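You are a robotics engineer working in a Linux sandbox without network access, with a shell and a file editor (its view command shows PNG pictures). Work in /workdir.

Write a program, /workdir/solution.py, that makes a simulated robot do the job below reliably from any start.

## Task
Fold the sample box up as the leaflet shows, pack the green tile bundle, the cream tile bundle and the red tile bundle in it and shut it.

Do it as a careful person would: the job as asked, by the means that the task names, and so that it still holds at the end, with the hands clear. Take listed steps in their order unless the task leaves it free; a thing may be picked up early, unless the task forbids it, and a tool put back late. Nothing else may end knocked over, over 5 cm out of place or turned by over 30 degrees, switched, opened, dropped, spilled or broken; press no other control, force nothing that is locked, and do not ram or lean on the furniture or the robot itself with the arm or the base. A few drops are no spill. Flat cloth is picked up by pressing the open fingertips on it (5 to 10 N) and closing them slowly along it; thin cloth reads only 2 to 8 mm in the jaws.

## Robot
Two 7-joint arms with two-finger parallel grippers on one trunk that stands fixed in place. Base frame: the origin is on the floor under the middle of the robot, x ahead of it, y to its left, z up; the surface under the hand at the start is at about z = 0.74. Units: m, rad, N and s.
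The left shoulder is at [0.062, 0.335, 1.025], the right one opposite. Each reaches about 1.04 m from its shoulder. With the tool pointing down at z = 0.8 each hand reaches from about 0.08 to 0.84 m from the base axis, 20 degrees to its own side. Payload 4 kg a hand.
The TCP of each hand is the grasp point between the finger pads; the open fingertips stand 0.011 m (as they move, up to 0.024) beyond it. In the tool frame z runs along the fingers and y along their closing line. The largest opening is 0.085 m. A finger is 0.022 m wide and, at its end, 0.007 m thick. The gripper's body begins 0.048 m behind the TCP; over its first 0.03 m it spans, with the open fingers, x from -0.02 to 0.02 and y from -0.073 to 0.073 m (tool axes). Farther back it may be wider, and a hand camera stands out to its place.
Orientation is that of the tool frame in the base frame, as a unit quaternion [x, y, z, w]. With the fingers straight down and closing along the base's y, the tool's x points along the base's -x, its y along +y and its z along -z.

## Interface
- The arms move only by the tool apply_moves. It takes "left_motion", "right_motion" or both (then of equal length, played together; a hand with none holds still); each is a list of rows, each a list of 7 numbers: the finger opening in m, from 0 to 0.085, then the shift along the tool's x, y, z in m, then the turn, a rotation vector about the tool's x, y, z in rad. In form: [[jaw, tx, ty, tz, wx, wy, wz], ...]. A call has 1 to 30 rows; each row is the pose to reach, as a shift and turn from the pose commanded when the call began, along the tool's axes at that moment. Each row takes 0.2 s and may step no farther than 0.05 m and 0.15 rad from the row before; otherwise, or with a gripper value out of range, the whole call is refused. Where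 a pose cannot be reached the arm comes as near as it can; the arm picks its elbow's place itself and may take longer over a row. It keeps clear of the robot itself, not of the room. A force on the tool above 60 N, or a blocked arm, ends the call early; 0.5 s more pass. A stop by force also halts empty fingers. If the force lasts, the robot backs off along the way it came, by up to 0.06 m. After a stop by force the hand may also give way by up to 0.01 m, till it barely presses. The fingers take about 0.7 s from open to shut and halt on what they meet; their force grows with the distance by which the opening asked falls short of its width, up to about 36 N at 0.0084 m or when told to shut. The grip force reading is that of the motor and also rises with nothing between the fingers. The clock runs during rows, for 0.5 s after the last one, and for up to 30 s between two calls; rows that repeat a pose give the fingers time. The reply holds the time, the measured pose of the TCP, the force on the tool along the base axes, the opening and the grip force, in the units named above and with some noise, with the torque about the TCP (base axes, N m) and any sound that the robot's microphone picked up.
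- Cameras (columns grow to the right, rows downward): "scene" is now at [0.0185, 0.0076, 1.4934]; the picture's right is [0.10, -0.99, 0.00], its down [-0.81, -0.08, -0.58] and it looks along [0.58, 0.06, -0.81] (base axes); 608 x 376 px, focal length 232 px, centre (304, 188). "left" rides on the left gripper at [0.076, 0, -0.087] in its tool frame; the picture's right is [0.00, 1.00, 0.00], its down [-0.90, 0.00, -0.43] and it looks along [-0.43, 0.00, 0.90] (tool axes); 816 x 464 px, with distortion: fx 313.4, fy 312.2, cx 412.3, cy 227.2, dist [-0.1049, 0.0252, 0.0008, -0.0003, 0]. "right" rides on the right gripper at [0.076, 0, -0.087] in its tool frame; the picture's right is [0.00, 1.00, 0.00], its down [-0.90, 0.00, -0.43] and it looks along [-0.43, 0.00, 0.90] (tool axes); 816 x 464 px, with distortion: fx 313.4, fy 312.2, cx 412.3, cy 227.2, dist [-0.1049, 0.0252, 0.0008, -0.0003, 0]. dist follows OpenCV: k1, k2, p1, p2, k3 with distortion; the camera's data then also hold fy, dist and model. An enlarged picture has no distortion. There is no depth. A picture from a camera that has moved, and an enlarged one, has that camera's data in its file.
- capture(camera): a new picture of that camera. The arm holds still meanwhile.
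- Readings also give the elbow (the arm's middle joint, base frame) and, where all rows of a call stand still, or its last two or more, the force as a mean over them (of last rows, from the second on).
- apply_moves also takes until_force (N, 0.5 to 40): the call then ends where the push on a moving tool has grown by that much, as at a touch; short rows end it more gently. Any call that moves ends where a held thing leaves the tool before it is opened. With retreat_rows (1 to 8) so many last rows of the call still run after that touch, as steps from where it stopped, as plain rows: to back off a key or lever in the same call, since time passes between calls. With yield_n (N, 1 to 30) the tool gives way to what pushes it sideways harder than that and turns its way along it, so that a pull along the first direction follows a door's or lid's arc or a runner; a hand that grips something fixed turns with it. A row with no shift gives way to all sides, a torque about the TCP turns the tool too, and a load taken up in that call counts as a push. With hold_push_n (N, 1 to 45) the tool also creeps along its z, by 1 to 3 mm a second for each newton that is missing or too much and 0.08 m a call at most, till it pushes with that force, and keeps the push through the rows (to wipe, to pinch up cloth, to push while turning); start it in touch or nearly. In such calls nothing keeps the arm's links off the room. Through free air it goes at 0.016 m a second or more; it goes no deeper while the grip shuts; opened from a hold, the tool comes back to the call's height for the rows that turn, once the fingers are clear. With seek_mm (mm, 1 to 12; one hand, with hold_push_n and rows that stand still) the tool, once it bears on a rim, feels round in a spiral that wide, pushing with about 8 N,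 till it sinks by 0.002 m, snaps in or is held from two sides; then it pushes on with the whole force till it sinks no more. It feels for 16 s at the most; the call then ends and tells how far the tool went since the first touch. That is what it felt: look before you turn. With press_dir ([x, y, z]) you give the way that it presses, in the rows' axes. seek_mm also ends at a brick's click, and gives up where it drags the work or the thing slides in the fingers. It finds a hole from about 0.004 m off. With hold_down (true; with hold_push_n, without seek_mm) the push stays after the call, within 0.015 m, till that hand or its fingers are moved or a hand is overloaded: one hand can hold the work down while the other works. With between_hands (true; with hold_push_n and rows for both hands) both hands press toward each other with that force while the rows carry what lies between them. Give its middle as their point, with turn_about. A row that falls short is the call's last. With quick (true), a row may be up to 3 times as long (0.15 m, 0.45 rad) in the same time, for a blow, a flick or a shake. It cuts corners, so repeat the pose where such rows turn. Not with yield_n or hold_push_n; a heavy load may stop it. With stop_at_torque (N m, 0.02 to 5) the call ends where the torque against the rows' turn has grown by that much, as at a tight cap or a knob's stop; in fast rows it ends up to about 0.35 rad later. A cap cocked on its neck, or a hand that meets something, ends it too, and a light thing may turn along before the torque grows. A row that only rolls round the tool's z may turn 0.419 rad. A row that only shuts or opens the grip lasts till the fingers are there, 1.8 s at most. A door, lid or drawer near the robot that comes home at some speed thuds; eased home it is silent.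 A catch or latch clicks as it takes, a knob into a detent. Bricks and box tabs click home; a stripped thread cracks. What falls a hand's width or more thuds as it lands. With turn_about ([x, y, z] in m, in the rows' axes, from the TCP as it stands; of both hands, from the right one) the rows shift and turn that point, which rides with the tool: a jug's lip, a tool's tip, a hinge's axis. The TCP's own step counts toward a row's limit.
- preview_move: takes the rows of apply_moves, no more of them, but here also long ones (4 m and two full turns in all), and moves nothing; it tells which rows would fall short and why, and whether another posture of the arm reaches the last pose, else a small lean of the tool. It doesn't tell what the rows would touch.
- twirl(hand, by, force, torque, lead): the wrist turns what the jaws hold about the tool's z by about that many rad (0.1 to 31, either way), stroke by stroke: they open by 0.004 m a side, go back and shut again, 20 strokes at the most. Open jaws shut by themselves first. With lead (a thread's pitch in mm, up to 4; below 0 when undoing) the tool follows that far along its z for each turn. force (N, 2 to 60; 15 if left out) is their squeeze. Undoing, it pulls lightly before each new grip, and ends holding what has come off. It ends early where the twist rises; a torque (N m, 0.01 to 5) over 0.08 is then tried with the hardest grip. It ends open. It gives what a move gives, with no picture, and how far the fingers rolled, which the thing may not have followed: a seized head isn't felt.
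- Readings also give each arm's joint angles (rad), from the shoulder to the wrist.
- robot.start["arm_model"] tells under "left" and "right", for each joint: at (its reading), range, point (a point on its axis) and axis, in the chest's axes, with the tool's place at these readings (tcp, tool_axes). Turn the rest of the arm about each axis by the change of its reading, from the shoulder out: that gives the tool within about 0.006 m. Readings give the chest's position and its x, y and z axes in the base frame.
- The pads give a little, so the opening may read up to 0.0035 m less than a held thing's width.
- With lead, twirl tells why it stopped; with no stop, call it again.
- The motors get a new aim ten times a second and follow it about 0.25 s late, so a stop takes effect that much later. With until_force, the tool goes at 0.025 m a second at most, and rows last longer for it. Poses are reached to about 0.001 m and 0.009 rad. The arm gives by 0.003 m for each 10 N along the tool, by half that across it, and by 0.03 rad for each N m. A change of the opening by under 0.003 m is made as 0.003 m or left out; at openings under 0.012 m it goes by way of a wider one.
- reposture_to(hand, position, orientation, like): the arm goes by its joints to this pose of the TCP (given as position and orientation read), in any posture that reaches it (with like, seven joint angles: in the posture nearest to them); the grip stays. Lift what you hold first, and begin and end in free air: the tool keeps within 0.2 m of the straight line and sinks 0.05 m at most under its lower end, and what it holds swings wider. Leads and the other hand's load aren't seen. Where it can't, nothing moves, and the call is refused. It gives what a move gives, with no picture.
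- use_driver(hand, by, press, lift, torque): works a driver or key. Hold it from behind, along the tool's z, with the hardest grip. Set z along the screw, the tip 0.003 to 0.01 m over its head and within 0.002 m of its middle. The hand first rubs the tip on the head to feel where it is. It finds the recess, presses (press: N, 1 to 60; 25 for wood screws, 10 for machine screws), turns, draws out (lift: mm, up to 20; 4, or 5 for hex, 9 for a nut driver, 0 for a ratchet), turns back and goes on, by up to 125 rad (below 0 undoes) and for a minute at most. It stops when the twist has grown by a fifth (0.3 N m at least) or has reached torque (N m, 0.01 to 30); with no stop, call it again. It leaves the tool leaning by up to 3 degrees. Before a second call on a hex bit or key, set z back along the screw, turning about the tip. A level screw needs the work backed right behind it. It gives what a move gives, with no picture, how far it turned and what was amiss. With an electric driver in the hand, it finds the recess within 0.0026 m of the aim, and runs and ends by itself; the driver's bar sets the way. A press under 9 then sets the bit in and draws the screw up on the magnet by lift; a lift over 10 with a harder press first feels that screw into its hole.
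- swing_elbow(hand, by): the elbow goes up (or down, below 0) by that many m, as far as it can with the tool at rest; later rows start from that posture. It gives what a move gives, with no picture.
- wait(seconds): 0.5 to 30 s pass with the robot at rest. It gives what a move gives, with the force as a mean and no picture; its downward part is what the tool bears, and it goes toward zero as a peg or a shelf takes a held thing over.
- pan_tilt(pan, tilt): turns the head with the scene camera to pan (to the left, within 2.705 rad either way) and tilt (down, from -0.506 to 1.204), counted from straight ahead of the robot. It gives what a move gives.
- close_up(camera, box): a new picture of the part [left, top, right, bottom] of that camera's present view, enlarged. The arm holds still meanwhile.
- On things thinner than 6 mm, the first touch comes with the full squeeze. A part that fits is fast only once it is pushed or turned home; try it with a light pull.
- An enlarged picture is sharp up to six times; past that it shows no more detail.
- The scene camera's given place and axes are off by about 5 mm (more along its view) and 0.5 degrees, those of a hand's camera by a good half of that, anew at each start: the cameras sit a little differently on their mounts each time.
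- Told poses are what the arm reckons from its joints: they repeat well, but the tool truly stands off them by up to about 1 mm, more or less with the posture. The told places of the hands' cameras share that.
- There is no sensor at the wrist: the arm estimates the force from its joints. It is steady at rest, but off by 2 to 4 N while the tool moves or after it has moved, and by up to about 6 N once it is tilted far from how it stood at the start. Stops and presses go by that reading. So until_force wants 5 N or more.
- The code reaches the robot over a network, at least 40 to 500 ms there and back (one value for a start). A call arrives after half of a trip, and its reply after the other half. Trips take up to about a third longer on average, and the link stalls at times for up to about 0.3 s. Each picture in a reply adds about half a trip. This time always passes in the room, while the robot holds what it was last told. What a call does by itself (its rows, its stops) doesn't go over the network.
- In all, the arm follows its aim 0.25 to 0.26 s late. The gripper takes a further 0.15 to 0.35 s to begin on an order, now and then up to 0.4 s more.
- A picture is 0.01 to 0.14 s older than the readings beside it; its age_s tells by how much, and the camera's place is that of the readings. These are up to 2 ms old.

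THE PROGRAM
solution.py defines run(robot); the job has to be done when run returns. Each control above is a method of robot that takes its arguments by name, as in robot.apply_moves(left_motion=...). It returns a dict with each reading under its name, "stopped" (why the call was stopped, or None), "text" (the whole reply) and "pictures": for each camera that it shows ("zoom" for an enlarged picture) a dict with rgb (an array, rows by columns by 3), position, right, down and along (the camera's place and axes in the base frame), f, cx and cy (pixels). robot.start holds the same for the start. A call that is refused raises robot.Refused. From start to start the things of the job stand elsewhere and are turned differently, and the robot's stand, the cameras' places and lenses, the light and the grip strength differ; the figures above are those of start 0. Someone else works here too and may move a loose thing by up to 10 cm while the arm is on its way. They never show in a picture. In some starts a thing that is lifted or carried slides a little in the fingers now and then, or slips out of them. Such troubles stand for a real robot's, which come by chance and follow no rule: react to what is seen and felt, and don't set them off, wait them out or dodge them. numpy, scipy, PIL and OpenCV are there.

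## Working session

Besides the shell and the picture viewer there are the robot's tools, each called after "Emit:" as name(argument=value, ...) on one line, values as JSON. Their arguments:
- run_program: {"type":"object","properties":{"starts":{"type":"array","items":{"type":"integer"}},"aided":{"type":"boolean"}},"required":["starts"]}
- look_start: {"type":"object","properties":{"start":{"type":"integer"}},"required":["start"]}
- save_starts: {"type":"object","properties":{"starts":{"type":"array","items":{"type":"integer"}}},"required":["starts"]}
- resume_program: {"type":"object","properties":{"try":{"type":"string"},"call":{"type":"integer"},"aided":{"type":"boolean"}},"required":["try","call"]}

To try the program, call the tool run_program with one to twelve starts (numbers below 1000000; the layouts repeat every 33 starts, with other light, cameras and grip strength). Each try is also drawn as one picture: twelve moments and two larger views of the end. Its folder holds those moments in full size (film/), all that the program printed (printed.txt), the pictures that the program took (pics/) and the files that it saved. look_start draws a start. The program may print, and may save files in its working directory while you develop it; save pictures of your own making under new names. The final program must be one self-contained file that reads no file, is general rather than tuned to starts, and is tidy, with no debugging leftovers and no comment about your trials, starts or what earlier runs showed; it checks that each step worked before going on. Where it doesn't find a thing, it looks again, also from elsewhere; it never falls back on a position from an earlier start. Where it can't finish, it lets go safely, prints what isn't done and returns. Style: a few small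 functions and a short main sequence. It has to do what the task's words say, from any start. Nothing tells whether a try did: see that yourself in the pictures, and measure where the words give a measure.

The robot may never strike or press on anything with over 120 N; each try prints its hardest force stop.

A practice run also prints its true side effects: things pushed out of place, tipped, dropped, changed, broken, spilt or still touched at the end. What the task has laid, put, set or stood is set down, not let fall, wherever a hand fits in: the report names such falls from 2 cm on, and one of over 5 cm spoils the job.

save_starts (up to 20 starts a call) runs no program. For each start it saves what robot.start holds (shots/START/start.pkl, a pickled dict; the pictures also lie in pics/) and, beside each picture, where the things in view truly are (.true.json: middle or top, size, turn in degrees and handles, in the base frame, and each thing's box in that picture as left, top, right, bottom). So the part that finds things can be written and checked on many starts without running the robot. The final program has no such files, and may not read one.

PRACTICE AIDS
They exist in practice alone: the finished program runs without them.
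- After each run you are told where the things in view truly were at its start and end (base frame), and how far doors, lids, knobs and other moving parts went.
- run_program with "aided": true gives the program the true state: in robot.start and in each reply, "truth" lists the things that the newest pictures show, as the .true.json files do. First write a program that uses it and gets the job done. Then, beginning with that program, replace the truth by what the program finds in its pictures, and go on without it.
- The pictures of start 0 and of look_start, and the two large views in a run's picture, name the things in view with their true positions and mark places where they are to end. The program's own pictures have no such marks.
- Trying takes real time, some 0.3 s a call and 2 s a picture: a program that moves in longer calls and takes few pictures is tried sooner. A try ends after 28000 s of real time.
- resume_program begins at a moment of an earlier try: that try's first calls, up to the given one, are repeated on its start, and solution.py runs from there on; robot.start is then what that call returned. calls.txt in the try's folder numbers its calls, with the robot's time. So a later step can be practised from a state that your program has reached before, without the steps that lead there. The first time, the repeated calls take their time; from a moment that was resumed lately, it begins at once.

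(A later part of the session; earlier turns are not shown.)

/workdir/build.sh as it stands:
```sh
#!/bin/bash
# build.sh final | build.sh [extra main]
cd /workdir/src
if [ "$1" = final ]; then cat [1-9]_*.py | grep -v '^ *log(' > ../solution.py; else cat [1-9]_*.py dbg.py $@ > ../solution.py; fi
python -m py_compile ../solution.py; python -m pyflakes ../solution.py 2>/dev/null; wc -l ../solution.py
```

```bash
cd /workdir && cat src/3_tiles.py src/dbg.py dev/sum.sh; sed -n 66,80p src/4_fold.py
```

```text
# ---------------------------------------------------------------- Tiles


def tile_grip(hand, place, box=None):
    """The open hand round a tile; it leans back as far as it must to reach it."""
    spot = np.array([*place[:2], TABLE_Z])
    outwards = unit((spot - SHOULDER[hand]) * [1, 1, 0])
    ways = [np.array([np.cos(turn), np.sin(turn), 0]) for turn in place[2] + np.pi / 2 * np.arange(4)]
    if box and in_tray(box, place):
        from_middle = spot - box.origin
        ways = sorted(ways, key=lambda way: -abs(way @ from_middle))[:2]
        spot[2] += 2 * HALF
    ahead = max(ways, key=lambda way: way @ outwards)
    for lean in range(0, 46, 5):
        grip = Pose.of(spot + max(7, 2 + 11 * sin(lean)) * UP, ahead * sin(lean) - UP * cos(lean), ahead, 74)
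        if within_reach(hand, grip) and within_reach(hand, grip.back(90)):
            break
    return grip


def in_tray(box, place):
    return max(abs(box.local([*place[:2], 0])[:2])) < 75


def hover_over_tile(arms, table, colour, box):
    """Brings a hand over a tile and looks at it from there till it lies right under it; returns that hand."""
    for _ in range(7):
        guess = table.tiles[colour]
        hand = "left" if guess[1] > 0 else "right"
        if box and in_tray(box, guess):
            hand = min(SIDE, key=lambda name: np.linalg.norm(arms.aim[name].tip[:2] - guess[:2]))
        other, = set(SIDE) - {hand}
        if abs(arms.aim[other].tip[1]) < 590:
            step_aside(arms, other)
        above = tile_grip(hand, guess, box).back(90)
        arms.go(hand, above.raised(100), above)
        place, clearness = fit_tile(arms.look(hand), colour, guess)
        log(arms, f"{colour} {place} {clearness:.2f}")
        if clearness < 0.1 or table.nearest_other(colour, place) < 30:
            table.survey([colour])
            continue
        table.tiles[colour] = place
        if np.linalg.norm(place[:2] - guess[:2]) < 20:
            return hand
    raise Trouble(f"can't get a good look at the {colour} tile bundle")


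def grasp_tile(arms, hand, grip):
    """Takes a tile by two opposite sides; if that fails, the hand goes back up, open."""
    arms.go(hand, grip.back(70), grip.back(25))
    if not arms.go(hand, grip, until_force=12):
        closed = Pose(grip.tip, grip.axes, 38)
        arms.go(hand, Pose(grip.tip, grip.axes, 56), closed, closed, closed, closed)
        log(arms, f"grasped {arms.width(hand):.1f}")
        if abs(arms.width(hand) - TILE + 1) < 4:
            return True
    arms.go(hand, *[arms.aim[hand].opened(grip.jaw)] * 3, grip.back(90))
    return False


def set_down(arms, hand, goal):
    """Lowers a held tile till it stands, lets go of it and rises."""
    arms.go(hand, goal.moved(-2 * UP), until_force=10, carrying=True)
    free = arms.measured(hand)
    arms.go(hand, *[Pose(free.tip + UP, free.axes, TILE + 10)] * 4)
    lift_clear(arms, hand, height=97)


def carry_tile(arms, hand, goal, box):
    """Carries a tile low over the table, and higher over the box, and sets it down; returns where it was left."""
    start = arms.aim[hand]

    def at(share):
        tip = start.tip + share * (goal.tip - start.tip)
        a, b, _ = box.local(tip) if box else (np.inf, 0, 0)
        lift = np.interp(max(abs(a) - 83, abs(b - 121) - 209), [50, 90], [64, 26])
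        return Pose(tip + lift * UP, goal.axes, goal.jaw)

    way = [at(share) for share in np.linspace(0, 1, 2 + int(np.linalg.norm(goal.tip - start.tip) / 25))]
    if arms.go(hand, Pose(way[0].tip, start.axes, start.jaw), *way, goal.moved(24 * UP), step=26, carrying=True):
        log(arms, f"carry stopped {arms.width(hand):.1f}")
        arms.wait(1)
        goal = arms.aim[hand].moved(UP * (goal.tip[2] - arms.aim[hand].tip[2]))
    if arms.width(hand) > TILE - 5:
        set_down(arms, hand, goal)
    else:
        lift_clear(arms, hand, height=97)
    return np.array([*goal.tip[:2], np.arctan2(goal.axes[1, 1], goal.axes[0, 1])])


def move_tile(arms, table, colour, is_placed, destination, box=None):
    """Moves a tile till it is seen to lie well; destination gives the hand's pose for setting it down."""
    for _ in range(7):
        hand = hover_over_tile(arms, table, colour, box)
        if is_placed(table.tiles[colour]):
            return
        grip = tile_grip(hand, table.tiles[colour], box)
        goal = destination(hand, Pose(grip.tip, grip.axes, 38))
        if grasp_tile(arms, hand, grip):
            table.tiles[colour] = carry_tile(arms, hand, goal, box)
    raise Trouble(f"the {colour} tile bundle could not be moved")


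def parking(table, colour, hand, grip, room):
    """The grip at the nearest free spot that is easy to reach and has enough room."""
    spots = [np.array([x, y * SIDE[hand]]) for x in np.arange(table.edge + 70, 730, 15) for y in range(200, 560, 15)]
    for spot in sorted(spots, key=lambda spot: np.linalg.norm(spot - grip.tip[:2])):
        if (within_reach(hand, Pose([*spot, TABLE_Z + 150], TOOL_DOWN, 0)) and table.map.is_flat(spot)
                and table.nearest_other(colour, spot) > 105 and room(spot) > 15):
            return Pose([*spot, grip.tip[2]], grip.axes, grip.jaw)
    raise Trouble(f"there is no free spot for the {colour} tile bundle")


def work_room(box, spot):
    """How far a tile at a spot is outside the room that the hands need round the box."""
    a, b, _ = box.local([*spot[:2], 0])
    return min(outside_blank(box, spot) - 68, max(abs(a) - 112, abs(b - 75) - 475))


def outside_blank(box, spot):
    return -cv2.pointPolygonTest(OUTLINE[:, :2].astype(np.float32), box.local([*spot[:2], 0])[:2].tolist(), True)


def clear_tiles(arms, table, path):
    """Parks the tiles that lie on the blank's path or in the hands' way; returns whether there were any."""
    def room(spot):
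        return min(work_room(path[-1], spot), *[outside_blank(box, spot) - 48 for box in path])

    in_the_way = [colour for colour in TILES if room(table.tiles[colour]) < 0]
    for colour in in_the_way:
        move_tile(arms, table, colour, lambda place: room(place) > 0,
                  lambda hand, grip: parking(table, colour, hand, grip, room))
    return bool(in_the_way)


def pack_tile(arms, table, box, colour):
    """Packs a tile: two lie side by side and the third behind them, clear of where the wings and flap come down."""
    def is_packed(place):
        a, b, _ = box.local([*place[:2], 0])
        turn = place[2] - box.place[2]
        return max(abs(a), abs(b - 7)) + TILE / 2 * (abs(np.cos(turn)) + abs(np.sin(turn))) < 72

    def destination(hand, grip):
        if grip.axes[2, 2] > -0.999:
            return parking(table, colour, hand, grip, lambda spot: work_room(box, spot))
        crosswise = B if hand == hands(box)[0] else -B
        spot, camera = {"green": ((30, -22), A), "cream": ((-30, -22), A), "red": ((0, 41), crosswise)}[colour]
        return box.pose([*spot, 7 + 2 * HALF], camera=camera, jaw=grip.jaw)

    move_tile(arms, table, colour, is_packed, destination, box)


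def pack_tiles(arms, table, box):
    table.survey(TILES)
    for colour in TILES:
        pack_tile(arms, table, box, colour)
    step_aside(arms, *SIDE)


# ---------------------------------------------------------------- Bringing the blank to the table's edge


def corner_fingers(box, sides, edge, gap=0.0, lift=0.0):
    """A fingertip in a corner at each end of the blank, on its far (1) or near (-1) side."""
    poses = {}
    for hand, side, (a, b), end in zip(hands(box), sides, ((85.5, -153), (80, 305)), (-1, 1)):
        lean = 16 if side > 0 else 0
        spot = np.array([side * (a + lean / 20 + gap), b + end * gap, 6.5 * sin(lean) + lift])
        spot[2] += np.interp(box.point(spot)[0] - edge, [20, 35], [1.3, -0.7])
        poses[hand] = box.pose(spot, A * sin(lean) - UP * cos(lean), -end * B)
    return poses


def next_slide(box, goal, edge):
    """Where to slide the blank next, and from which sides: away from the back, square to the edge, up to the edge."""
    turn = abs(goal.place[2] - box.place[2])
    if turn < 0.05 and abs(goal.place[1] - box.place[1]) < 15:
        return goal, (1, 1) if box.place[0] > goal.place[0] - 10 else (-1, -1)
    front_x, middle_x, lid_x = box.point([(-85, -153, 0), (0, 70, 0), (-80, 305, 0)])[:, 0]
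    spare = min(front_x, lid_x) - edge - 50
    if spare > 30:
        return box.shifted(-spare * A), (1, 1)
    x = max(goal.place[0] + 20, middle_x - 90 * turn)
    return Frame(x, *goal.place[1:]), (1, -1) if front_x > lid_x else (-1, 1)


def between(start, goal):
    return [Frame(*(start.place + share * (goal.place - start.place))) for share in np.linspace(0, 1, 11)]


def slide_path(box, goal, edge):
    path = [box]
    while not np.allclose(path[-1].place, goal.place) and len(path) < 50:
        path += between(path[-1], next_slide(path[-1], goal, edge)[0])
    return path + [goal]


def slide_blank(arms, start, goal, sides, edge):
    def through(*places, **options):
        poses = [corner_fingers(box, sides, edge, gap, lift) for box, gap, lift in places]
        arms.move({hand: [pose[hand] for pose in poses] for hand in SIDE}, **options)

    through((start, 15, 90), (start, 15, 9))
    through((start, 15, 0), (start, 0, 0), step=6)
    through(*[(box, 0, 0) for box in between(start, goal)], step=8)
    through((goal, 6, 1), (goal, 8, 70), step=25)
    log(arms, f"slid {sides} {goal.place}")


def look_at_blank(arms, guess, sides, edge):
    """Looks at both ends of the blank with the hands; returns its place (or None) and that of the table's edge."""
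    lift_clear(arms, *SIDE)
    arms.move({hand: [pose] for hand, pose in corner_fingers(guess, sides, edge, 15, 125).items()})
    pictures = [arms.look(hand) for hand in SIDE]
    box, share = fit_blank(pictures, guess)
    near_edge = table_edge(pictures)
    log(arms, f"blank {box.place[:2]} {np.degrees(box.place[2]):.1f} {share:.2f} edge {near_edge}")
    in_place = share > 0.6 and np.linalg.norm(box.origin - guess.origin) < 45
    return box if in_place else None, near_edge if near_edge and abs(near_edge - edge) < 45 else edge


def lay_out_blank(arms, table):
    """Lays the blank along the table's edge with one side over it, so that a finger can get under that side."""
    box = reached = None
    for _ in range(14):
        box = box or table.survey(TILES, blank_wanted=True)
        goal = reached or Frame(table.edge + 90, -70 * box.lid_side, np.pi / 2 * box.lid_side)
        if clear_tiles(arms, table, slide_path(box, goal, table.edge)):
            box = None
            continue
        box, table.edge = look_at_blank(arms, box, next_slide(box, goal, table.edge)[1], table.edge)
        if box and reached and np.all(abs(box.place - reached.place) < [9, 9, 0.025]):
            return reached
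        reached = None
        if box:
            goal = Frame(table.edge + 90, *goal.place[1:])
            target, sides = next_slide(box, goal, table.edge)
            slide_blank(arms, box, target, sides, table.edge)
            box, reached = target, goal if target is goal else None
    raise Trouble("the flat box could not be brought to the table's edge")


np.set_printoptions(precision=1, suppress=True, linewidth=200)
SH={'right side':'RS','left side':'LS','front wall':'FW','wall top':'WT','inner wall':'IW','back wall':'BW','lid':'LID','lid flap':'FL','right lid wing':'RW','left lid wing':'LW','right front ear':'RFE','left front ear':'LFE','right back ear':'RBE','left back ear':'LBE'}
LAST={}
def truth(r): return {t['name'].replace('sample box ',''):t for t in r.get('truth',[])}
def notes(r):
    keys=('time_s','left_','right_','chest','head','left joints','right joints')
    return ' | '.join(l for l in r['text'].split('\n') if not l.startswith(keys))
LOGF=[]
def say(*a):
    if not LOGF: LOGF.append(open('log.txt','w'))
    print(*a,file=LOGF[0],flush=True)
def log(arms,tag):
    r=arms.reply
    if not tag:
        for h in SIDE:
            j=np.array(r[h+'_joint angles'])
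            if (j[1]<0.25 or max(abs(j[[0,2,4,6]]))>2.7) and np.abs(j-LAST.get(h,9)).max()>0.3: LAST[h]=j; say('   J',round(r['time_s']),h,np.round(j,2).tolist(),arms.aim[h].tip.astype(int))
    if tag is False:
        if 'heard' in r['text']: say('   ~',round(r['time_s']),notes(r)[:100])
        return
    if tag is None: say('   !',round(r['time_s']),notes(r)[:200]); return
    T=truth(r); s=f"{r['time_s']:.0f} {tag}:"
    for k,t in sorted(T.items()):
        if 'now' in t and abs(t['now']-LAST.get(k,0))>1.6: s+=f" {SH[k]}={t['now']:.0f}"; LAST[k]=t['now']
    if 'sample box' in T:
        b=T['sample box']; p=np.array([1000*b['centre'][0],1000*b['centre'][1],(b['yaw']+270)%360-180,b['tilt']])
        if np.abs(p-LAST.get('box',0)).max()>1.4: s+=f" @{p.astype(int)}"; LAST['box']=p
    for n in TILES:
        if n+' tile bundle' in T:
            p=1000*np.array(T[n+' tile bundle']['centre'])
            if np.abs(p-LAST.get(n,0)).max()>3: s+=f" {n}@{p.astype(int)}"; LAST[n]=p
    F=[np.linalg.norm(r[h+'_force']) for h in SIDE]
    if max(F)>7: s+=f" F{F[0]:.0f}/{F[1]:.0f}"
    say(s)

import pickle
def _look(self,camera):
    r=self.robot.capture(camera=camera); pic=r['pictures'][camera]
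    try:
        with open(f"look_{self.reply['time_s']:06.1f}_{camera}.pkl",'wb') as f: pickle.dump((dict(pic),r.get('truth')),f)
    except Exception as e: say('no dump',e)
    return pic
Arms.look=_look
#!/bin/bash
# sum.sh NNN : short digest of each log of a batch
for d in /workdir/runs/$1_*; do echo "== $(basename $d): $(tail -1 $d/printed.txt | cut -c1-90)"
grep -hE "felt|carry|grasped (3|5|6|7)|squeez|short|slope|!|side:|ear:|flap in|slid" $d/log.txt | sed -E 's/the commanded.*//; s/@\[[^]]*\]//g; s/ F[0-9]+\/[0-9]+//; s/stopped in row//; s/the held thing left the tool/left/; s/slid (\([^)]*\)).*/\1/; s/^ *//; s/ +/ /g; s/^[0-9]+ //; s/ [LR][BF]E=-[0-9]+//g' | cut -c1-80 | tr '\n' '|'; echo; done

def fold_sides(arms, box):
    """Stands both sides up; returns the box's place as the finger felt it."""
    front = hands(box)[0]
    box = start_far_side(arms, box)
    press(arms, front, box, (0, -50, 2 * HALF), camera=unit(A - 0.5 * B))
    box = fold_side(arms, box, -1)
    fold_side(arms, box, 1)
    release(arms, front, 110)
    arms.go(front, box.pose([0, -160, 110]))
    return box


def side_grip(box, side, angle=90.0):
    up = rising(side * A, angle)
```

Emit:
resume_program(try="052_start57", call=154, aided=true)

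```text
start 57: the program ran to its end; ended at 417 s after 30 calls; force stops 0; side effects: sb box front is still touched; sb box inner is still touched; picture: runs/053_start57/film.png
truly, at the start (base frame, m): sample box middle [0.504, -0.038, 0.741], turned -27.0 degrees; green tile bundle middle [0.48, 0.26, 0.749], turned 46.0 degrees; sample box inside top [0.505, -0.036, 0.743], turned -27.0 degrees; cream tile bundle middle [0.424, 0.36, 0.749], turned -177.0 degrees; red tile bundle middle [0.539, -0.416, 0.749], turned -13.0 degrees; sample box right front ear middle [0.549, -0.186, 0.741], turned to -0.0 degrees (shut 90.0, open 0.0); sample box front wall middle [0.454, -0.138, 0.741], turned to -0.0 degrees (shut 90.0, open 0.0); sample box wall top middle [0.441, -0.164, 0.741], turned to -0.0 degrees (shut 90.0, open 0.0); sample box inner wall middle [0.428, -0.189, 0.741], turned to -0.0 degrees (shut 90.0, open 0.0); sample box right side middle [0.6, -0.086, 0.741], turned to -0.0 degrees (shut 90.0, open 0.0); sample box left front ear middle [0.358, -0.09, 0.741], turned to -0.0 degrees (shut 90.0, open 0.0); sample box left lid wing middle [0.518, 0.205, 0.741], turned to 0.0 degrees (shut 90.0, open 0.0); sample box left side middle [0.409, 0.011, 0.741], turned to -0.0 degrees (shut 90.0, open 0.0); sample box right back ear middle [0.65, 0.014, 0.741], turned to 0.0 degrees (shut 90.0, open 0.0); sample box back wall middle [0.555, 0.063, 0.741], turned to -0.0 degrees (shut 90.0, open 0.0); sample box left back ear middle [0.459, 0.11, 0.741], turned to 0.0 degrees (shut 90.0, open 0.0)
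truly, at the end (base frame, m): sample box middle [0.425, -0.07, 0.742], turned 0.0 degrees; green tile bundle middle [0.554, 0.367, 0.749], turned 46.0 degrees; sample box inside top [0.425, -0.068, 0.743], turned 0.0 degrees; cream tile bundle middle [0.448, 0.501, 0.749], turned -177.0 degrees; red tile bundle middle [0.539, -0.416, 0.749], turned -13.0 degrees; sample box wall top middle [0.425, -0.153, 0.793], turned to 89.4 degrees (shut 90.0, open 0.0); sample box inner wall middle [0.425, -0.15, 0.767], turned to 91.2 degrees (shut 90.0, open 0.0); sample box front wall middle [0.425, -0.156, 0.767], turned to 89.5 degrees (shut 90.0, open 0.0); sample box left front ear middle [0.372, -0.153, 0.767], turned to 89.6 degrees (shut 90.0, open 0.0); sample box right front ear middle [0.477, -0.153, 0.767], turned to 89.6 degrees (shut 90.0, open 0.0); sample box lid flap middle [0.424, 0.2, 0.89], turned to 1.4 degrees (shut 90.0, open 0.0); sample box left side middle [0.343, -0.07, 0.767], turned to 89.4 degrees (shut 90.0, open 0.0); sample box right side middle [0.506, -0.07, 0.767], turned to 89.8 degrees (shut 90.0, open 0.0); sample box left back ear middle [0.371, 0.015, 0.767], turned to 87.5 degrees (shut 90.0, open 0.0); sample box lid middle [0.424, 0.12, 0.825], turned to -0.3 degrees (shut 90.0, open 0.0); sample box right back ear middle [0.478, 0.016, 0.767], turned to 85.9 degrees (shut 90.0, open 0.0)
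truly, parts that move: sample box right front ear turns from 90 (shut) to 0 (open) degrees: -0 at the start, -27.9 to 144.5 on the way, 89.6 at the end; sample box front wall turns from 90 (shut) to 0 (open) degrees: -0 at the start, -0 to 90.6 on the way, 89.5 at the end; sample box wall top turns from 90 (shut) to 0 (open) degrees: -0 at the start, -0 to 98.1 on the way, 89.4 at the end; sample box inner wall turns from 90 (shut) to 0 (open) degrees: -0 at the start, -0 to 108.2 on the way, 91.2 at the end; sample box right side turns from 90 (shut) to 0 (open) degrees: -0 at the start, -0 to 146.8 on the way, 89.8 at the end; sample box left front ear turns from 90 (shut) to 0 (open) degrees: -0 at the start, -38.1 to 146.8 on the way, 89.6 at the end; sample box left lid wing turns from 90 (shut) to 0 (open) degrees: 0 at the start, 0 to 0.1 on the way, 0 at the end; sample box left side turns from 90 (shut) to 0 (open) degrees: -0 at the start, -0.5 to 149.1 on the way, 89.4 at the end
```

```bash
cd /workdir && cat runs/053_start57/log.txt; cat runs/053_start57/printed.txt | tail -5; grep -n "" runs/044_start33/calls.txt | sed -n 1,3p; grep -E "ear|back" runs/044_start33/log.txt | head -30
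```

```text
314 start: BW=4 FW=90 IW=91 LBE=-18 LFE=90 LS=90 RBE=-13 RFE=90 RS=90 WT=89 @[423 -70  90   0] green@[554 367 749] cream@[448 501 749] red@[ 539 -416  749]
328 ear started: BW=0 RBE=53 F8/2
332 ear left: RBE=28
342 ear started: LBE=51 F7/1
346 ear left: LBE=27
364 ear over 1: BW=2 RBE=142
366 ear: RBE=85
383 ear over 1: LBE=147
386 ear: LBE=88
388 lifted:
395 lowered: LID=2
400 raised: LID=12 FL=2 @[425 -70  90   1] F2/9
416 back wall: LID=-0 F4/9
1:1 1.2 s pan_tilt
2:2 2.1 s apply_moves
3:3 6.6 s apply_moves
169 ear over: LFE=145 @[421  70 -90   0]
172 ear: LFE=86
198 ear over: RFE=146
201 ear: RFE=86
   ~ 252 heard: click, click
281 ear over: LBE=-10 LS=92 @[ 395   75 -102    0] F15/13
284 ear: LID=-2 @[418  69 -90   0]
301 ear over: RBE=-9 RS=92 @[445  77 -78   1] F12/14
304 ear: RBE=25 @[420  69 -90   0]
335 back wall: LID=24
```

```bash
cd /workdir && cp -r src src_backup_053 && ./build.sh
```

```text
1231 ../solution.py
```

Emit:
run_program(starts=[21,23,57,33,68,35], aided=true)

```text
start 21: the program ran to its end; ended at 700 s after 272 calls; force stops 0; side effects: none; picture: runs/054_start21/film.png
truly, at the start (base frame, m): sample box middle [0.599, -0.023, 0.741], turned 12.0 degrees; green tile bundle middle [0.838, 0.146, 0.749], turned -32.0 degrees; sample box inside top [0.599, -0.022, 0.743], turned 12.0 degrees; cream tile bundle middle [0.682, 0.302, 0.749], turned 116.0 degrees; red tile bundle middle [0.767, -0.494, 0.749], turned 28.0 degrees; sample box lid middle [0.555, 0.191, 0.741], turned to 0.0 degrees (shut 90.0, open 0.0); sample box left lid wing middle [0.459, 0.175, 0.741], turned to 0.0 degrees (shut 90.0, open 0.0); sample box back wall middle [0.576, 0.086, 0.741], turned to -0.0 degrees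 (shut 90.0, open 0.0); sample box left back ear middle [0.472, 0.064, 0.741], turned to 0.0 degrees (shut 90.0, open 0.0); sample box lid flap middle [0.534, 0.291, 0.741], turned to 0.0 degrees (shut 90.0, open 0.0); sample box right lid wing middle [0.649, 0.214, 0.741], turned to 0.0 degrees (shut 90.0, open 0.0); sample box right back ear middle [0.681, 0.108, 0.741], turned to 0.0 degrees (shut 90.0, open 0.0); sample box left front ear middle [0.517, -0.155, 0.741], turned to -0.0 degrees (shut 90.0, open 0.0); sample box left side middle [0.494, -0.045, 0.741], turned to -0.0 degrees (shut 90.0, open 0.0); sample box right side middle [0.704, -0.002, 0.741], turned to -0.0 degrees (shut 90.0, open 0.0); sample box front wall middle [0.622, -0.133, 0.741], turned to -0.0 degrees (shut 90.0, open 0.0)
truly, at the end (base frame, m): sample box middle [0.516, -0.071, 0.741], turned 0.0 degrees; green tile bundle middle [0.547, -0.095, 0.752], turned -1.0 degrees; sample box inside top [0.516, -0.069, 0.743], turned 0.0 degrees; cream tile bundle middle [0.488, -0.095, 0.752], turned 89.0 degrees
truly, parts that move: sample box lid turns from 90 (shut) to 0 (open) degrees: 0 at the start, -2.2 to 94.4 on the way, 94.4 at the end; sample box left lid wing turns from 90 (shut) to 0 (open) degrees: 0 at the start, -0.5 to 160.1 on the way, 94.7 at the end; sample box back wall turns from 90 (shut) to 0 (open) degrees: -0 at the start, -1.8 to 90.5 on the way, 87.7 at the end; sample box left back ear turns from 90 (shut) to 0 (open) degrees: 0 at the start, -27.9 to 145.7 on the way, 89.5 at the end; sample box lid flap turns from 90 (shut) to 0 (open) degrees: 0 at the start, 0 to 99.8 on the way, 85.3 at the end; sample box right lid wing turns from 90 (shut) to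 0 (open) degrees: 0 at the start, 0 to 157 on the way, 93.5 at the end; sample box right back ear turns from 90 (shut) to 0 (open) degrees: 0 at the start, -26.9 to 147.3 on the way, 89.5 at the end; sample box left front ear turns from 90 (shut) to 0 (open) degrees: -0 at the start, -27.9 to 146.3 on the way, 89.6 at the end
The box is folded, packed and shut.

start 23: the program ran to its end; ended at 699 s after 301 calls; force stops 0; side effects: none; picture: runs/054_start23/film.png
truly, at the start (base frame, m): sample box middle [0.625, -0.031, 0.741], turned -178.0 degrees; green tile bundle middle [0.747, 0.242, 0.749], turned -41.0 degrees; sample box inside top [0.625, -0.032, 0.743], turned -178.0 degrees; cream tile bundle middle [0.608, 0.424, 0.749], turned 103.0 degrees; red tile bundle middle [0.657, -0.402, 0.749], turned 80.0 degrees; sample box right back ear middle [0.521, -0.145, 0.741], turned to 0.0 degrees (shut 90.0, open 0.0); sample box back wall middle [0.628, -0.143, 0.741], turned to -0.0 degrees (shut 90.0, open 0.0); sample box right side middle [0.517, -0.034, 0.741], turned to -0.0 degrees (shut 90.0, open 0.0); sample box right lid wing middle [0.534, -0.256, 0.741], turned to 0.0 degrees (shut 90.0, open 0.0); sample box lid middle [0.631, -0.25, 0.741], turned to 0.0 degrees (shut 90.0, open 0.0); sample box left back ear middle [0.735, -0.139, 0.741], turned to 0.0 degrees (shut 90.0, open 0.0); sample box right front ear middle [0.514, 0.079, 0.741], turned to -0.0 degrees (shut 90.0, open 0.0); sample box inner wall middle [0.62, 0.139, 0.741], turned to -0.0 degrees (shut 90.0, open 0.0); sample box left lid wing middle [0.728, -0.25, 0.741], turned to 0.0 degrees (shut 90.0, open 0.0); sample box left side middle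 [0.732, -0.028, 0.741], turned to -0.0 degrees (shut 90.0, open 0.0); sample box front wall middle [0.621, 0.082, 0.741], turned to -0.0 degrees (shut 90.0, open 0.0)
truly, at the end (base frame, m): sample box middle [0.47, 0.07, 0.741], turned 180.0 degrees; green tile bundle middle [0.497, 0.092, 0.752], turned 0.0 degrees; sample box inside top [0.47, 0.068, 0.743], turned 180.0 degrees; cream tile bundle middle [0.437, 0.091, 0.752], turned 90.0 degrees
truly, parts that move: sample box right back ear turns from 90 (shut) to 0 (open) degrees: 0 at the start, -27.9 to 146 on the way, 89.4 at the end; sample box back wall turns from 90 (shut) to 0 (open) degrees: -0 at the start, -2.6 to 90.5 on the way, 87.7 at the end; sample box right side turns from 90 (shut) to 0 (open) degrees: -0 at the start, -0.3 to 146.7 on the way, 89.4 at the end; sample box right lid wing turns from 90 (shut) to 0 (open) degrees: 0 at the start, -0.3 to 159.3 on the way, 94.5 at the end; sample box lid turns from 90 (shut) to 0 (open) degrees: 0 at the start, -3.4 to 94.2 on the way, 94.2 at the end; sample box left back ear turns from 90 (shut) to 0 (open) degrees: 0 at the start, -27.9 to 144.9 on the way, 89.5 at the end; sample box right front ear turns from 90 (shut) to 0 (open) degrees: -0 at the start, -27.9 to 146.6 on the way, 89.6 at the end; sample box inner wall turns from 90 (shut) to 0 (open) degrees: -0 at the start, -0 to 107.3 on the way, 90 at the end
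The box is folded, packed and shut.

start 57: the program ran to its end; ended at 658 s after 266 calls; force stops 0; side effects: none; picture: runs/054_start57/film.png
truly, at the start (base frame, m): sample box middle [0.504, -0.038, 0.741], turned -27.0 degrees; green tile bundle middle [0.48, 0.26, 0.749], turned 46.0 degrees; sample box inside top [0.505, -0.036, 0.743], turned -27.0 degrees; cream tile bundle middle [0.424, 0.36, 0.749], turned -177.0 degrees; red tile bundle middle [0.539, -0.416, 0.749], turned -13.0 degrees; sample box right front ear middle [0.549, -0.186, 0.741], turned to -0.0 degrees (shut 90.0, open 0.0); sample box front wall middle [0.454, -0.138, 0.741], turned to -0.0 degrees (shut 90.0, open 0.0); sample box wall top middle [0.441, -0.164, 0.741], turned to -0.0 degrees (shut 90.0, open 0.0); sample box inner wall middle [0.428, -0.189, 0.741], turned to -0.0 degrees (shut 90.0, open 0.0); sample box right side middle [0.6, -0.086, 0.741], turned to -0.0 degrees (shut 90.0, open 0.0); sample box left front ear middle [0.358, -0.09, 0.741], turned to -0.0 degrees (shut 90.0, open 0.0); sample box left lid wing middle [0.518, 0.205, 0.741], turned to 0.0 degrees (shut 90.0, open 0.0); sample box left side middle [0.409, 0.011, 0.741], turned to -0.0 degrees (shut 90.0, open 0.0); sample box right back ear middle [0.65, 0.014, 0.741], turned to 0.0 degrees (shut 90.0, open 0.0); sample box back wall middle [0.555, 0.063, 0.741], turned to -0.0 degrees (shut 90.0, open 0.0); sample box left back ear middle [0.459, 0.11, 0.741], turned to 0.0 degrees (shut 90.0, open 0.0)
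truly, at the end (base frame, m): sample box middle [0.422, -0.072, 0.741], turned 0.0 degrees; green tile bundle middle [0.451, -0.093, 0.752], turned 1.0 degrees; sample box inside top [0.422, -0.07, 0.743], turned 0.0 degrees; cream tile bundle middle [0.391, -0.093, 0.752], turned -180.0 degrees
truly, parts that move: sample box right front ear turns from 90 (shut) to 0 (open) degrees: -0 at the start, -33.3 to 143.5 on the way, 89.6 at the end; sample box front wall turns from 90 (shut) to 0 (open) degrees: -0 at the start, -0 to 90.6 on the way, 89.4 at the end; sample box wall top turns from 90 (shut) to 0 (open) degrees: -0 at the start, -0 to 98.1 on the way, 89 at the end; sample box inner wall turns from 90 (shut) to 0 (open) degrees: -0 at the start, -0 to 108.2 on the way, 90.2 at the end; sample box right side turns from 90 (shut) to 0 (open) degrees: -0 at the start, -0 to 148.1 on the way, 89.7 at the end; sample box left front ear turns from 90 (shut) to 0 (open) degrees: -0 at the start, -39.8 to 146.1 on the way, 89.6 at the end; sample box left lid wing turns from 90 (shut) to 0 (open) degrees: 0 at the start, -0.1 to 160.1 on the way, 95.4 at the end; sample box left side turns from 90 (shut) to 0 (open) degrees: -0 at the start, -0.8 to 149.6 on the way, 89.7 at the end
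The box is folded, packed and shut.

start 33: the program ran to its end; ended at 686 s after 274 calls; force stops 0; side effects: none; picture: runs/054_start33/film.png
truly, at the start (base frame, m): sample box middle [0.551, 0.044, 0.741], turned 148.0 degrees; green tile bundle middle [0.548, 0.461, 0.749], turned -99.0 degrees; sample box inside top [0.55, 0.042, 0.743], turned 148.0 degrees; cream tile bundle middle [0.664, 0.295, 0.749], turned 109.0 degrees; red tile bundle middle [0.703, -0.345, 0.749], turned -168.0 degrees; sample box right front ear middle [0.519, 0.196, 0.741], turned to -0.0 degrees (shut 90.0, open 0.0); sample box inner wall middle [0.64, 0.188, 0.741], turned to 0.0 degrees (shut 90.0, open 0.0); sample box wall top middle [0.625, 0.164, 0.741], turned to -0.0 degrees (shut 90.0, open 0.0); sample box lid middle [0.436, -0.143, 0.741], turned to 0.0 degrees (shut 90.0, open 0.0); sample box front wall middle [0.61, 0.139, 0.741], turned to -0.0 degrees (shut 90.0, open 0.0); sample box right lid wing middle [0.352, -0.095, 0.741], turned to 0.0 degrees (shut 90.0, open 0.0); sample box left lid wing middle [0.516, -0.196, 0.741], turned to 0.0 degrees (shut 90.0, open 0.0); sample box back wall middle [0.492, -0.052, 0.741], turned to -0.0 degrees (shut 90.0, open 0.0); sample box lid flap middle [0.382, -0.23, 0.741], turned to 0.0 degrees (shut 90.0, open 0.0); sample box right side middle [0.459, 0.1, 0.741], turned to -0.0 degrees (shut 90.0, open 0.0); sample box right back ear middle [0.401, 0.005, 0.741], turned to 0.0 degrees (shut 90.0, open 0.0)
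truly, at the end (base frame, m): sample box middle [0.421, 0.071, 0.741], turned 180.0 degrees; green tile bundle middle [0.445, 0.092, 0.752], turned -90.0 degrees; sample box inside top [0.421, 0.069, 0.743], turned 180.0 degrees; cream tile bundle middle [0.386, 0.091, 0.752], turned 90.0 degrees
truly, parts that move: sample box right front ear turns from 90 (shut) to 0 (open) degrees: -0 at the start, -40.5 to 146.3 on the way, 89.6 at the end; sample box inner wall turns from 90 (shut) to 0 (open) degrees: 0 at the start, 0 to 107.5 on the way, 89.3 at the end; sample box wall top turns from 90 (shut) to 0 (open) degrees: -0 at the start, -0 to 98.1 on the way, 89.9 at the end; sample box lid turns from 90 (shut) to 0 (open) degrees: 0 at the start, -2 to 93.7 on the way, 93.7 at the end; sample box front wall turns from 90 (shut) to 0 (open) degrees: -0 at the start, -0 to 90.5 on the way, 89.4 at the end; sample box right lid wing turns from 90 (shut) to 0 (open) degrees: 0 at the start, -0.1 to 161.6 on the way, 96.5 at the end; sample box left lid wing turns from 90 (shut) to 0 (open) degrees: 0 at the start, 0 to 158.4 on the way, 94.5 at the end; sample box back wall turns from 90 (shut) to 0 (open) degrees: -0 at the start, -1.7 to 90.5 on the way, 88.1 at the end
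The box is folded, packed and shut.

start 68: the program ran to its end; ended at 694 s after 259 calls; force stops 0; side effects: none; picture: runs/054_start68/film.png
truly, at the start (base frame, m): sample box middle [0.612, 0.021, 0.741], turned 45.0 degrees; green tile bundle middle [0.724, 0.412, 0.749], turned -120.0 degrees; sample box inside top [0.61, 0.022, 0.743], turned 45.0 degrees; cream tile bundle middle [0.886, 0.205, 0.749], turned -5.0 degrees; red tile bundle middle [0.734, -0.358, 0.749], turned -16.0 degrees; sample box right lid wing middle [0.524, 0.248, 0.741], turned to 0.0 degrees (shut 90.0, open 0.0); sample box right back ear middle [0.609, 0.176, 0.741], turned to 0.0 degrees (shut 90.0, open 0.0); sample box lid middle [0.457, 0.177, 0.741], turned to -0.0 degrees (shut 90.0, open 0.0); sample box lid flap middle [0.385, 0.25, 0.741], turned to -0.0 degrees (shut 90.0, open 0.0); sample box back wall middle [0.533, 0.101, 0.741], turned to -0.0 degrees (shut 90.0, open 0.0); sample box left front ear middle [0.615, -0.134, 0.741], turned to -0.0 degrees (shut 90.0, open 0.0); sample box left side middle [0.535, -0.054, 0.741], turned to 0.0 degrees (shut 90.0, open 0.0); sample box right side middle [0.688, 0.097, 0.741], turned to -0.0 degrees (shut 90.0, open 0.0); sample box left lid wing middle [0.386, 0.111, 0.741], turned to 0.0 degrees (shut 90.0, open 0.0); sample box left back ear middle [0.457, 0.025, 0.741], turned to 0.0 degrees (shut 90.0, open 0.0); sample box front wall middle [0.691, -0.059, 0.741], turned to -0.0 degrees (shut 90.0, open 0.0)
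truly, at the end (base frame, m): sample box middle [0.521, -0.07, 0.741], turned 0.0 degrees; green tile bundle middle [0.55, -0.092, 0.752], turned -90.0 degrees; sample box inside top [0.521, -0.069, 0.743], turned 0.0 degrees; cream tile bundle middle [0.491, -0.093, 0.752], turned 0.0 degrees
truly, parts that move: sample box right lid wing turns from 90 (shut) to 0 (open) degrees: 0 at the start, 0 to 159.2 on the way, 94.8 at the end; sample box right back ear turns from 90 (shut) to 0 (open) degrees: 0 at the start, -27.9 to 144.6 on the way, 89.5 at the end; sample box lid turns from 90 (shut) to 0 (open) degrees: -0 at the start, -2 to 94.2 on the way, 94.2 at the end; sample box lid flap turns from 90 (shut) to 0 (open) degrees: -0 at the start, -0 to 101.6 on the way, 85.5 at the end; sample box back wall turns from 90 (shut) to 0 (open) degrees: -0 at the start, -1.7 to 90.5 on the way, 87.7 at the end; sample box left front ear turns from 90 (shut) to 0 (open) degrees: -0 at the start, -28 to 143.8 on the way, 89.6 at the end; sample box left side turns from 90 (shut) to 0 (open) degrees: 0 at the start, -1 to 146.8 on the way, 89.7 at the end; sample box right side turns from 90 (shut) to 0 (open) degrees: -0 at the start, -0 to 146.6 on the way, 89.8 at the end
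The box is folded, packed and shut.

start 35: the program ran to its end; ended at 724 s after 258 calls; force stops 0; side effects: none; picture: runs/054_start35/film.png
truly, at the start (base frame, m): sample box middle [0.612, 0.021, 0.741], turned 45.0 degrees; green tile bundle middle [0.724, 0.412, 0.749], turned -120.0 degrees; sample box inside top [0.61, 0.022, 0.743], turned 45.0 degrees; cream tile bundle middle [0.886, 0.205, 0.749], turned -5.0 degrees; red tile bundle middle [0.734, -0.358, 0.749], turned -16.0 degrees; sample box right lid wing middle [0.524, 0.248, 0.741], turned to 0.0 degrees (shut 90.0, open 0.0); sample box lid middle [0.457, 0.177, 0.741], turned to -0.0 degrees (shut 90.0, open 0.0); sample box lid flap middle [0.385, 0.25, 0.741], turned to -0.0 degrees (shut 90.0, open 0.0); sample box left front ear middle [0.615, -0.134, 0.741], turned to -0.0 degrees (shut 90.0, open 0.0); sample box left side middle [0.535, -0.054, 0.741], turned to 0.0 degrees (shut 90.0, open 0.0); sample box right back ear middle [0.609, 0.176, 0.741], turned to 0.0 degrees (shut 90.0, open 0.0); sample box back wall middle [0.533, 0.101, 0.741], turned to -0.0 degrees (shut 90.0, open 0.0); sample box left lid wing middle [0.386, 0.111, 0.741], turned to 0.0 degrees (shut 90.0, open 0.0); sample box left back ear middle [0.457, 0.025, 0.741], turned to 0.0 degrees (shut 90.0, open 0.0); sample box front wall middle [0.691, -0.059, 0.741], turned to -0.0 degrees (shut 90.0, open 0.0); sample box wall top middle [0.711, -0.079, 0.741], turned to -0.0 degrees (shut 90.0, open 0.0)
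truly, at the end (base frame, m): sample box middle [0.518, -0.07, 0.741], turned 0.0 degrees; green tile bundle middle [0.542, -0.093, 0.752], turned -90.0 degrees; sample box inside top [0.518, -0.069, 0.743], turned 0.0 degrees; cream tile bundle middle [0.482, -0.092, 0.752], turned 0.0 degrees
truly, parts that move: sample box right lid wing turns from 90 (shut) to 0 (open) degrees: 0 at the start, 0 to 158.3 on the way, 94.4 at the end; sample box lid turns from 90 (shut) to 0 (open) degrees: -0 at the start, -2.1 to 93.6 on the way, 93.6 at the end; sample box lid flap turns from 90 (shut) to 0 (open) degrees: -0 at the start, -0 to 100.3 on the way, 86.2 at the end; sample box left front ear turns from 90 (shut) to 0 (open) degrees: -0 at the start, -27.9 to 145.3 on the way, 89.6 at the end; sample box left side turns from 90 (shut) to 0 (open) degrees: 0 at the start, 0 to 146.7 on the way, 89.5 at the end; sample box right back ear turns from 90 (shut) to 0 (open) degrees: 0 at the start, -27.9 to 145.5 on the way, 89.5 at the end; sample box back wall turns from 90 (shut) to 0 (open) degrees: -0 at the start, -1.7 to 90.5 on the way, 87.9 at the end; sample box left lid wing turns from 90 (shut) to 0 (open) degrees: 0 at the start, -0.1 to 160.4 on the way, 94.6 at the end
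The box is folded, packed and shut.
```

```bash
cd /workdir; for d in runs/054_*; do echo "== $d"; grep -hE "ear over|ear left|  J |!|carry" $d/log.txt | sed -E 's/the commanded.*//' | cut -c1-110 | tr '\n' '|' ; echo; done
```

```text
== runs/054_start21
191 ear over 4: RFE=148|221 ear over 3: LFE=146|   ! 253 stopped in row 2 (right hand): the held thing left the tool; |297 ear left: RBE=26|312 ear left: LBE=27|330 ear over 5: RBE=147|350 ear over 2: LBE=146|
== runs/054_start23
201 ear over 4: LFE=142|231 ear over 3: RFE=146|   ! 268 stopped in row 1 (left hand): the held thing left the tool; |305 ear left: LBE=26|319 ear left: RBE=27|337 ear over 2: LBE=145|356 ear over 2: RBE=146|   ! 552 stopped in row 16 (left hand): the held thing left the tool; |552 carry stopped 38.4: green@[620 180 749]|   ! 610 stopped in row 1 (right hand): the force on the tool changed by as much as was asked; |   ! 678 stopped in row 6 (right hand): the held thing left the tool; |
== runs/054_start33
   J 2 left [-0.62, 0.53, -0.91, 1.59, 0.44, 1.24, 2.77] [499 343 969]|   J 14 right [0.22, 0.22, -0.39, 2.22, 0.13, 0.72, 0.32] [ 304 -175  866]|180 ear over 4: LFE=145|209 ear over 3: RFE=146|   ! 242 stopped in row 3 (left hand): the held thing left the tool; |284 ear left: LBE=27|298 ear left: RBE=27|317 ear over 2: LBE=145|336 ear over 4: RBE=147|   ! 519 stopped in row 10 (left hand): the held thing left the tool; |519 carry stopped 38.4: green@[505 412 749]|   ! 662 stopped in row 5 (right hand): the held thing left the tool; |
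== runs/054_start35
   J 2 left [-0.3, 0.4, -0.7, 1.56, 0.27, 1.28, 2.7] [ 481  251 1004]|   J 16 left [0.23, 0.23, -0.35, 2.2, 0.12, 0.72, 0.13] [316 182 866]|198 ear over 2: RFE=144|231 ear over 1: LFE=145|   ! 268 stopped in row 3 (right hand): the held thing left the tool; |315 ear left: RBE=26|329 ear left: LBE=27|348 ear over 0: RBE=145|369 ear over 2: LBE=145|
== runs/054_start57
196 ear over 2: RFE=144|225 ear over 1: LFE=145|297 ear left: RBE=26|311 ear left: LBE=27|329 ear over 1: RBE=145|348 ear over 1: LBE=145|   ! 567 stopped in row 1 (right hand): the force on the tool changed by as much as was asked; |   ! 635 stopped in row 5 (left hand): the held thing left the tool; |
== runs/054_start68
188 ear over 2: RFE=145|219 ear over 4: LFE=144|297 ear left: RBE=26|312 ear left: LBE=26|331 ear over 4: RBE=144|352 ear over 0: LBE=144|   ! 669 stopped in row 1 (left hand): the held thing left the tool; |
```

View /workdir/runs/054_start57/film.png

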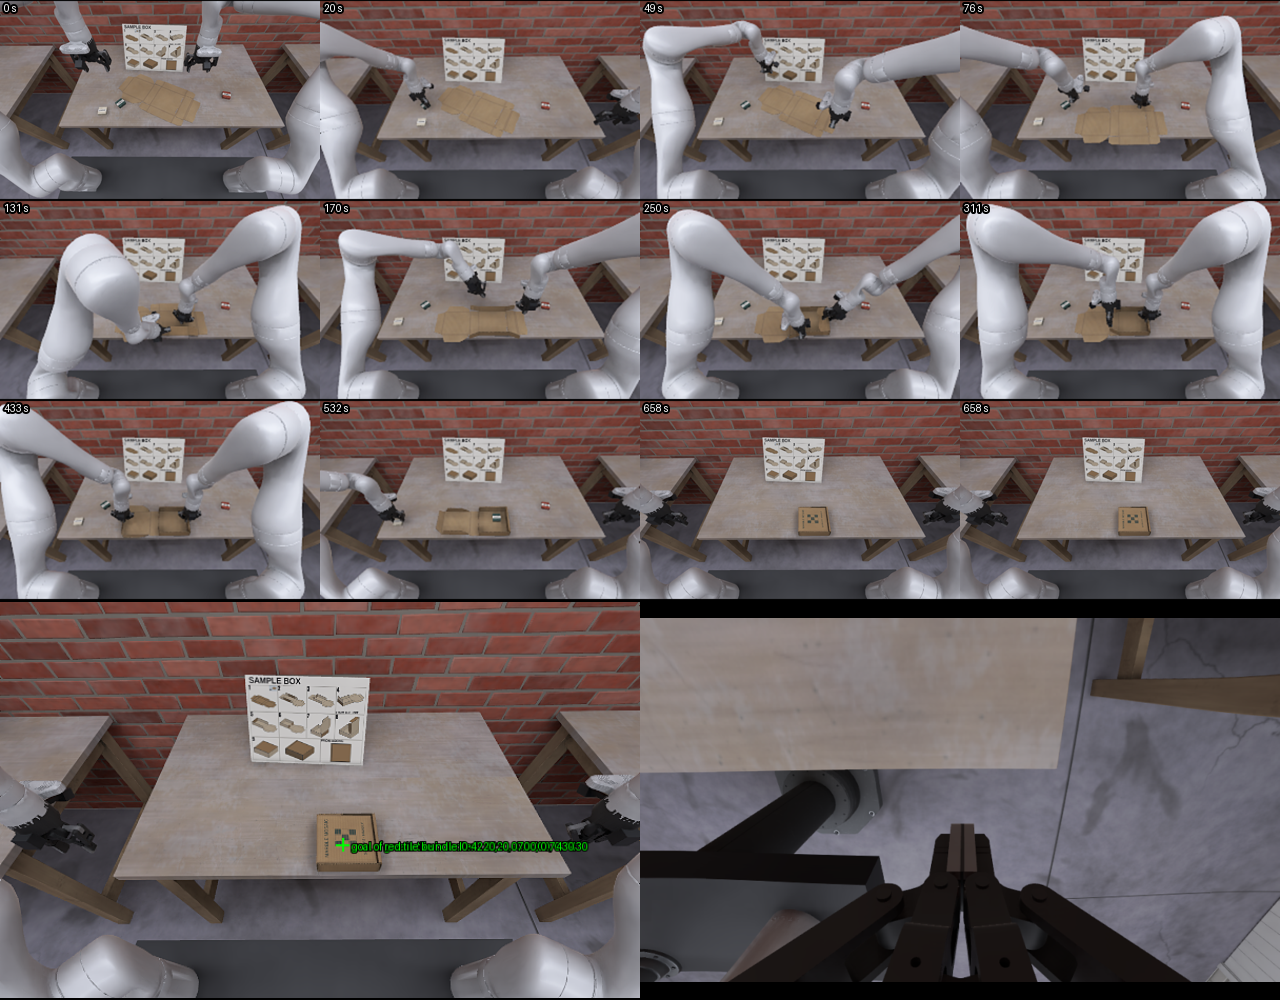

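```bash
cd /workdir && ./build.sh final && awk 'length>120' solution.py; grep -nE "log\(|truth|pickle|open\(|start[0-9]|trial" solution.py; python - <<'E'
import ast
t=ast.parse(open('/workdir/solution.py').read())
names=[n.name for n in ast.walk(t) if isinstance(n,(ast.FunctionDef,ast.ClassDef))]
src=open('/workdir/solution.py').read()
import re
print([n for n in names if len(re.findall(r'\b'+n+r'\b',src))<2])
print(sorted([(n.end_lineno-n.lineno+1,n.name) for n in ast.walk(t) if isinstance(n,ast.FunctionDef)])[-6:])
E
cp solution.py final_055.py
```

```text
1150 ../solution.py
311:    red, green, blue = np.moveaxis(np.log(rgb + 12), -1, 0)
['run']
[(20, 'fold_ear'), (20, 'hover_over_tile'), (20, 'send'), (21, 'start_far_side'), (21, 'survey'), (23, 'move')]
```

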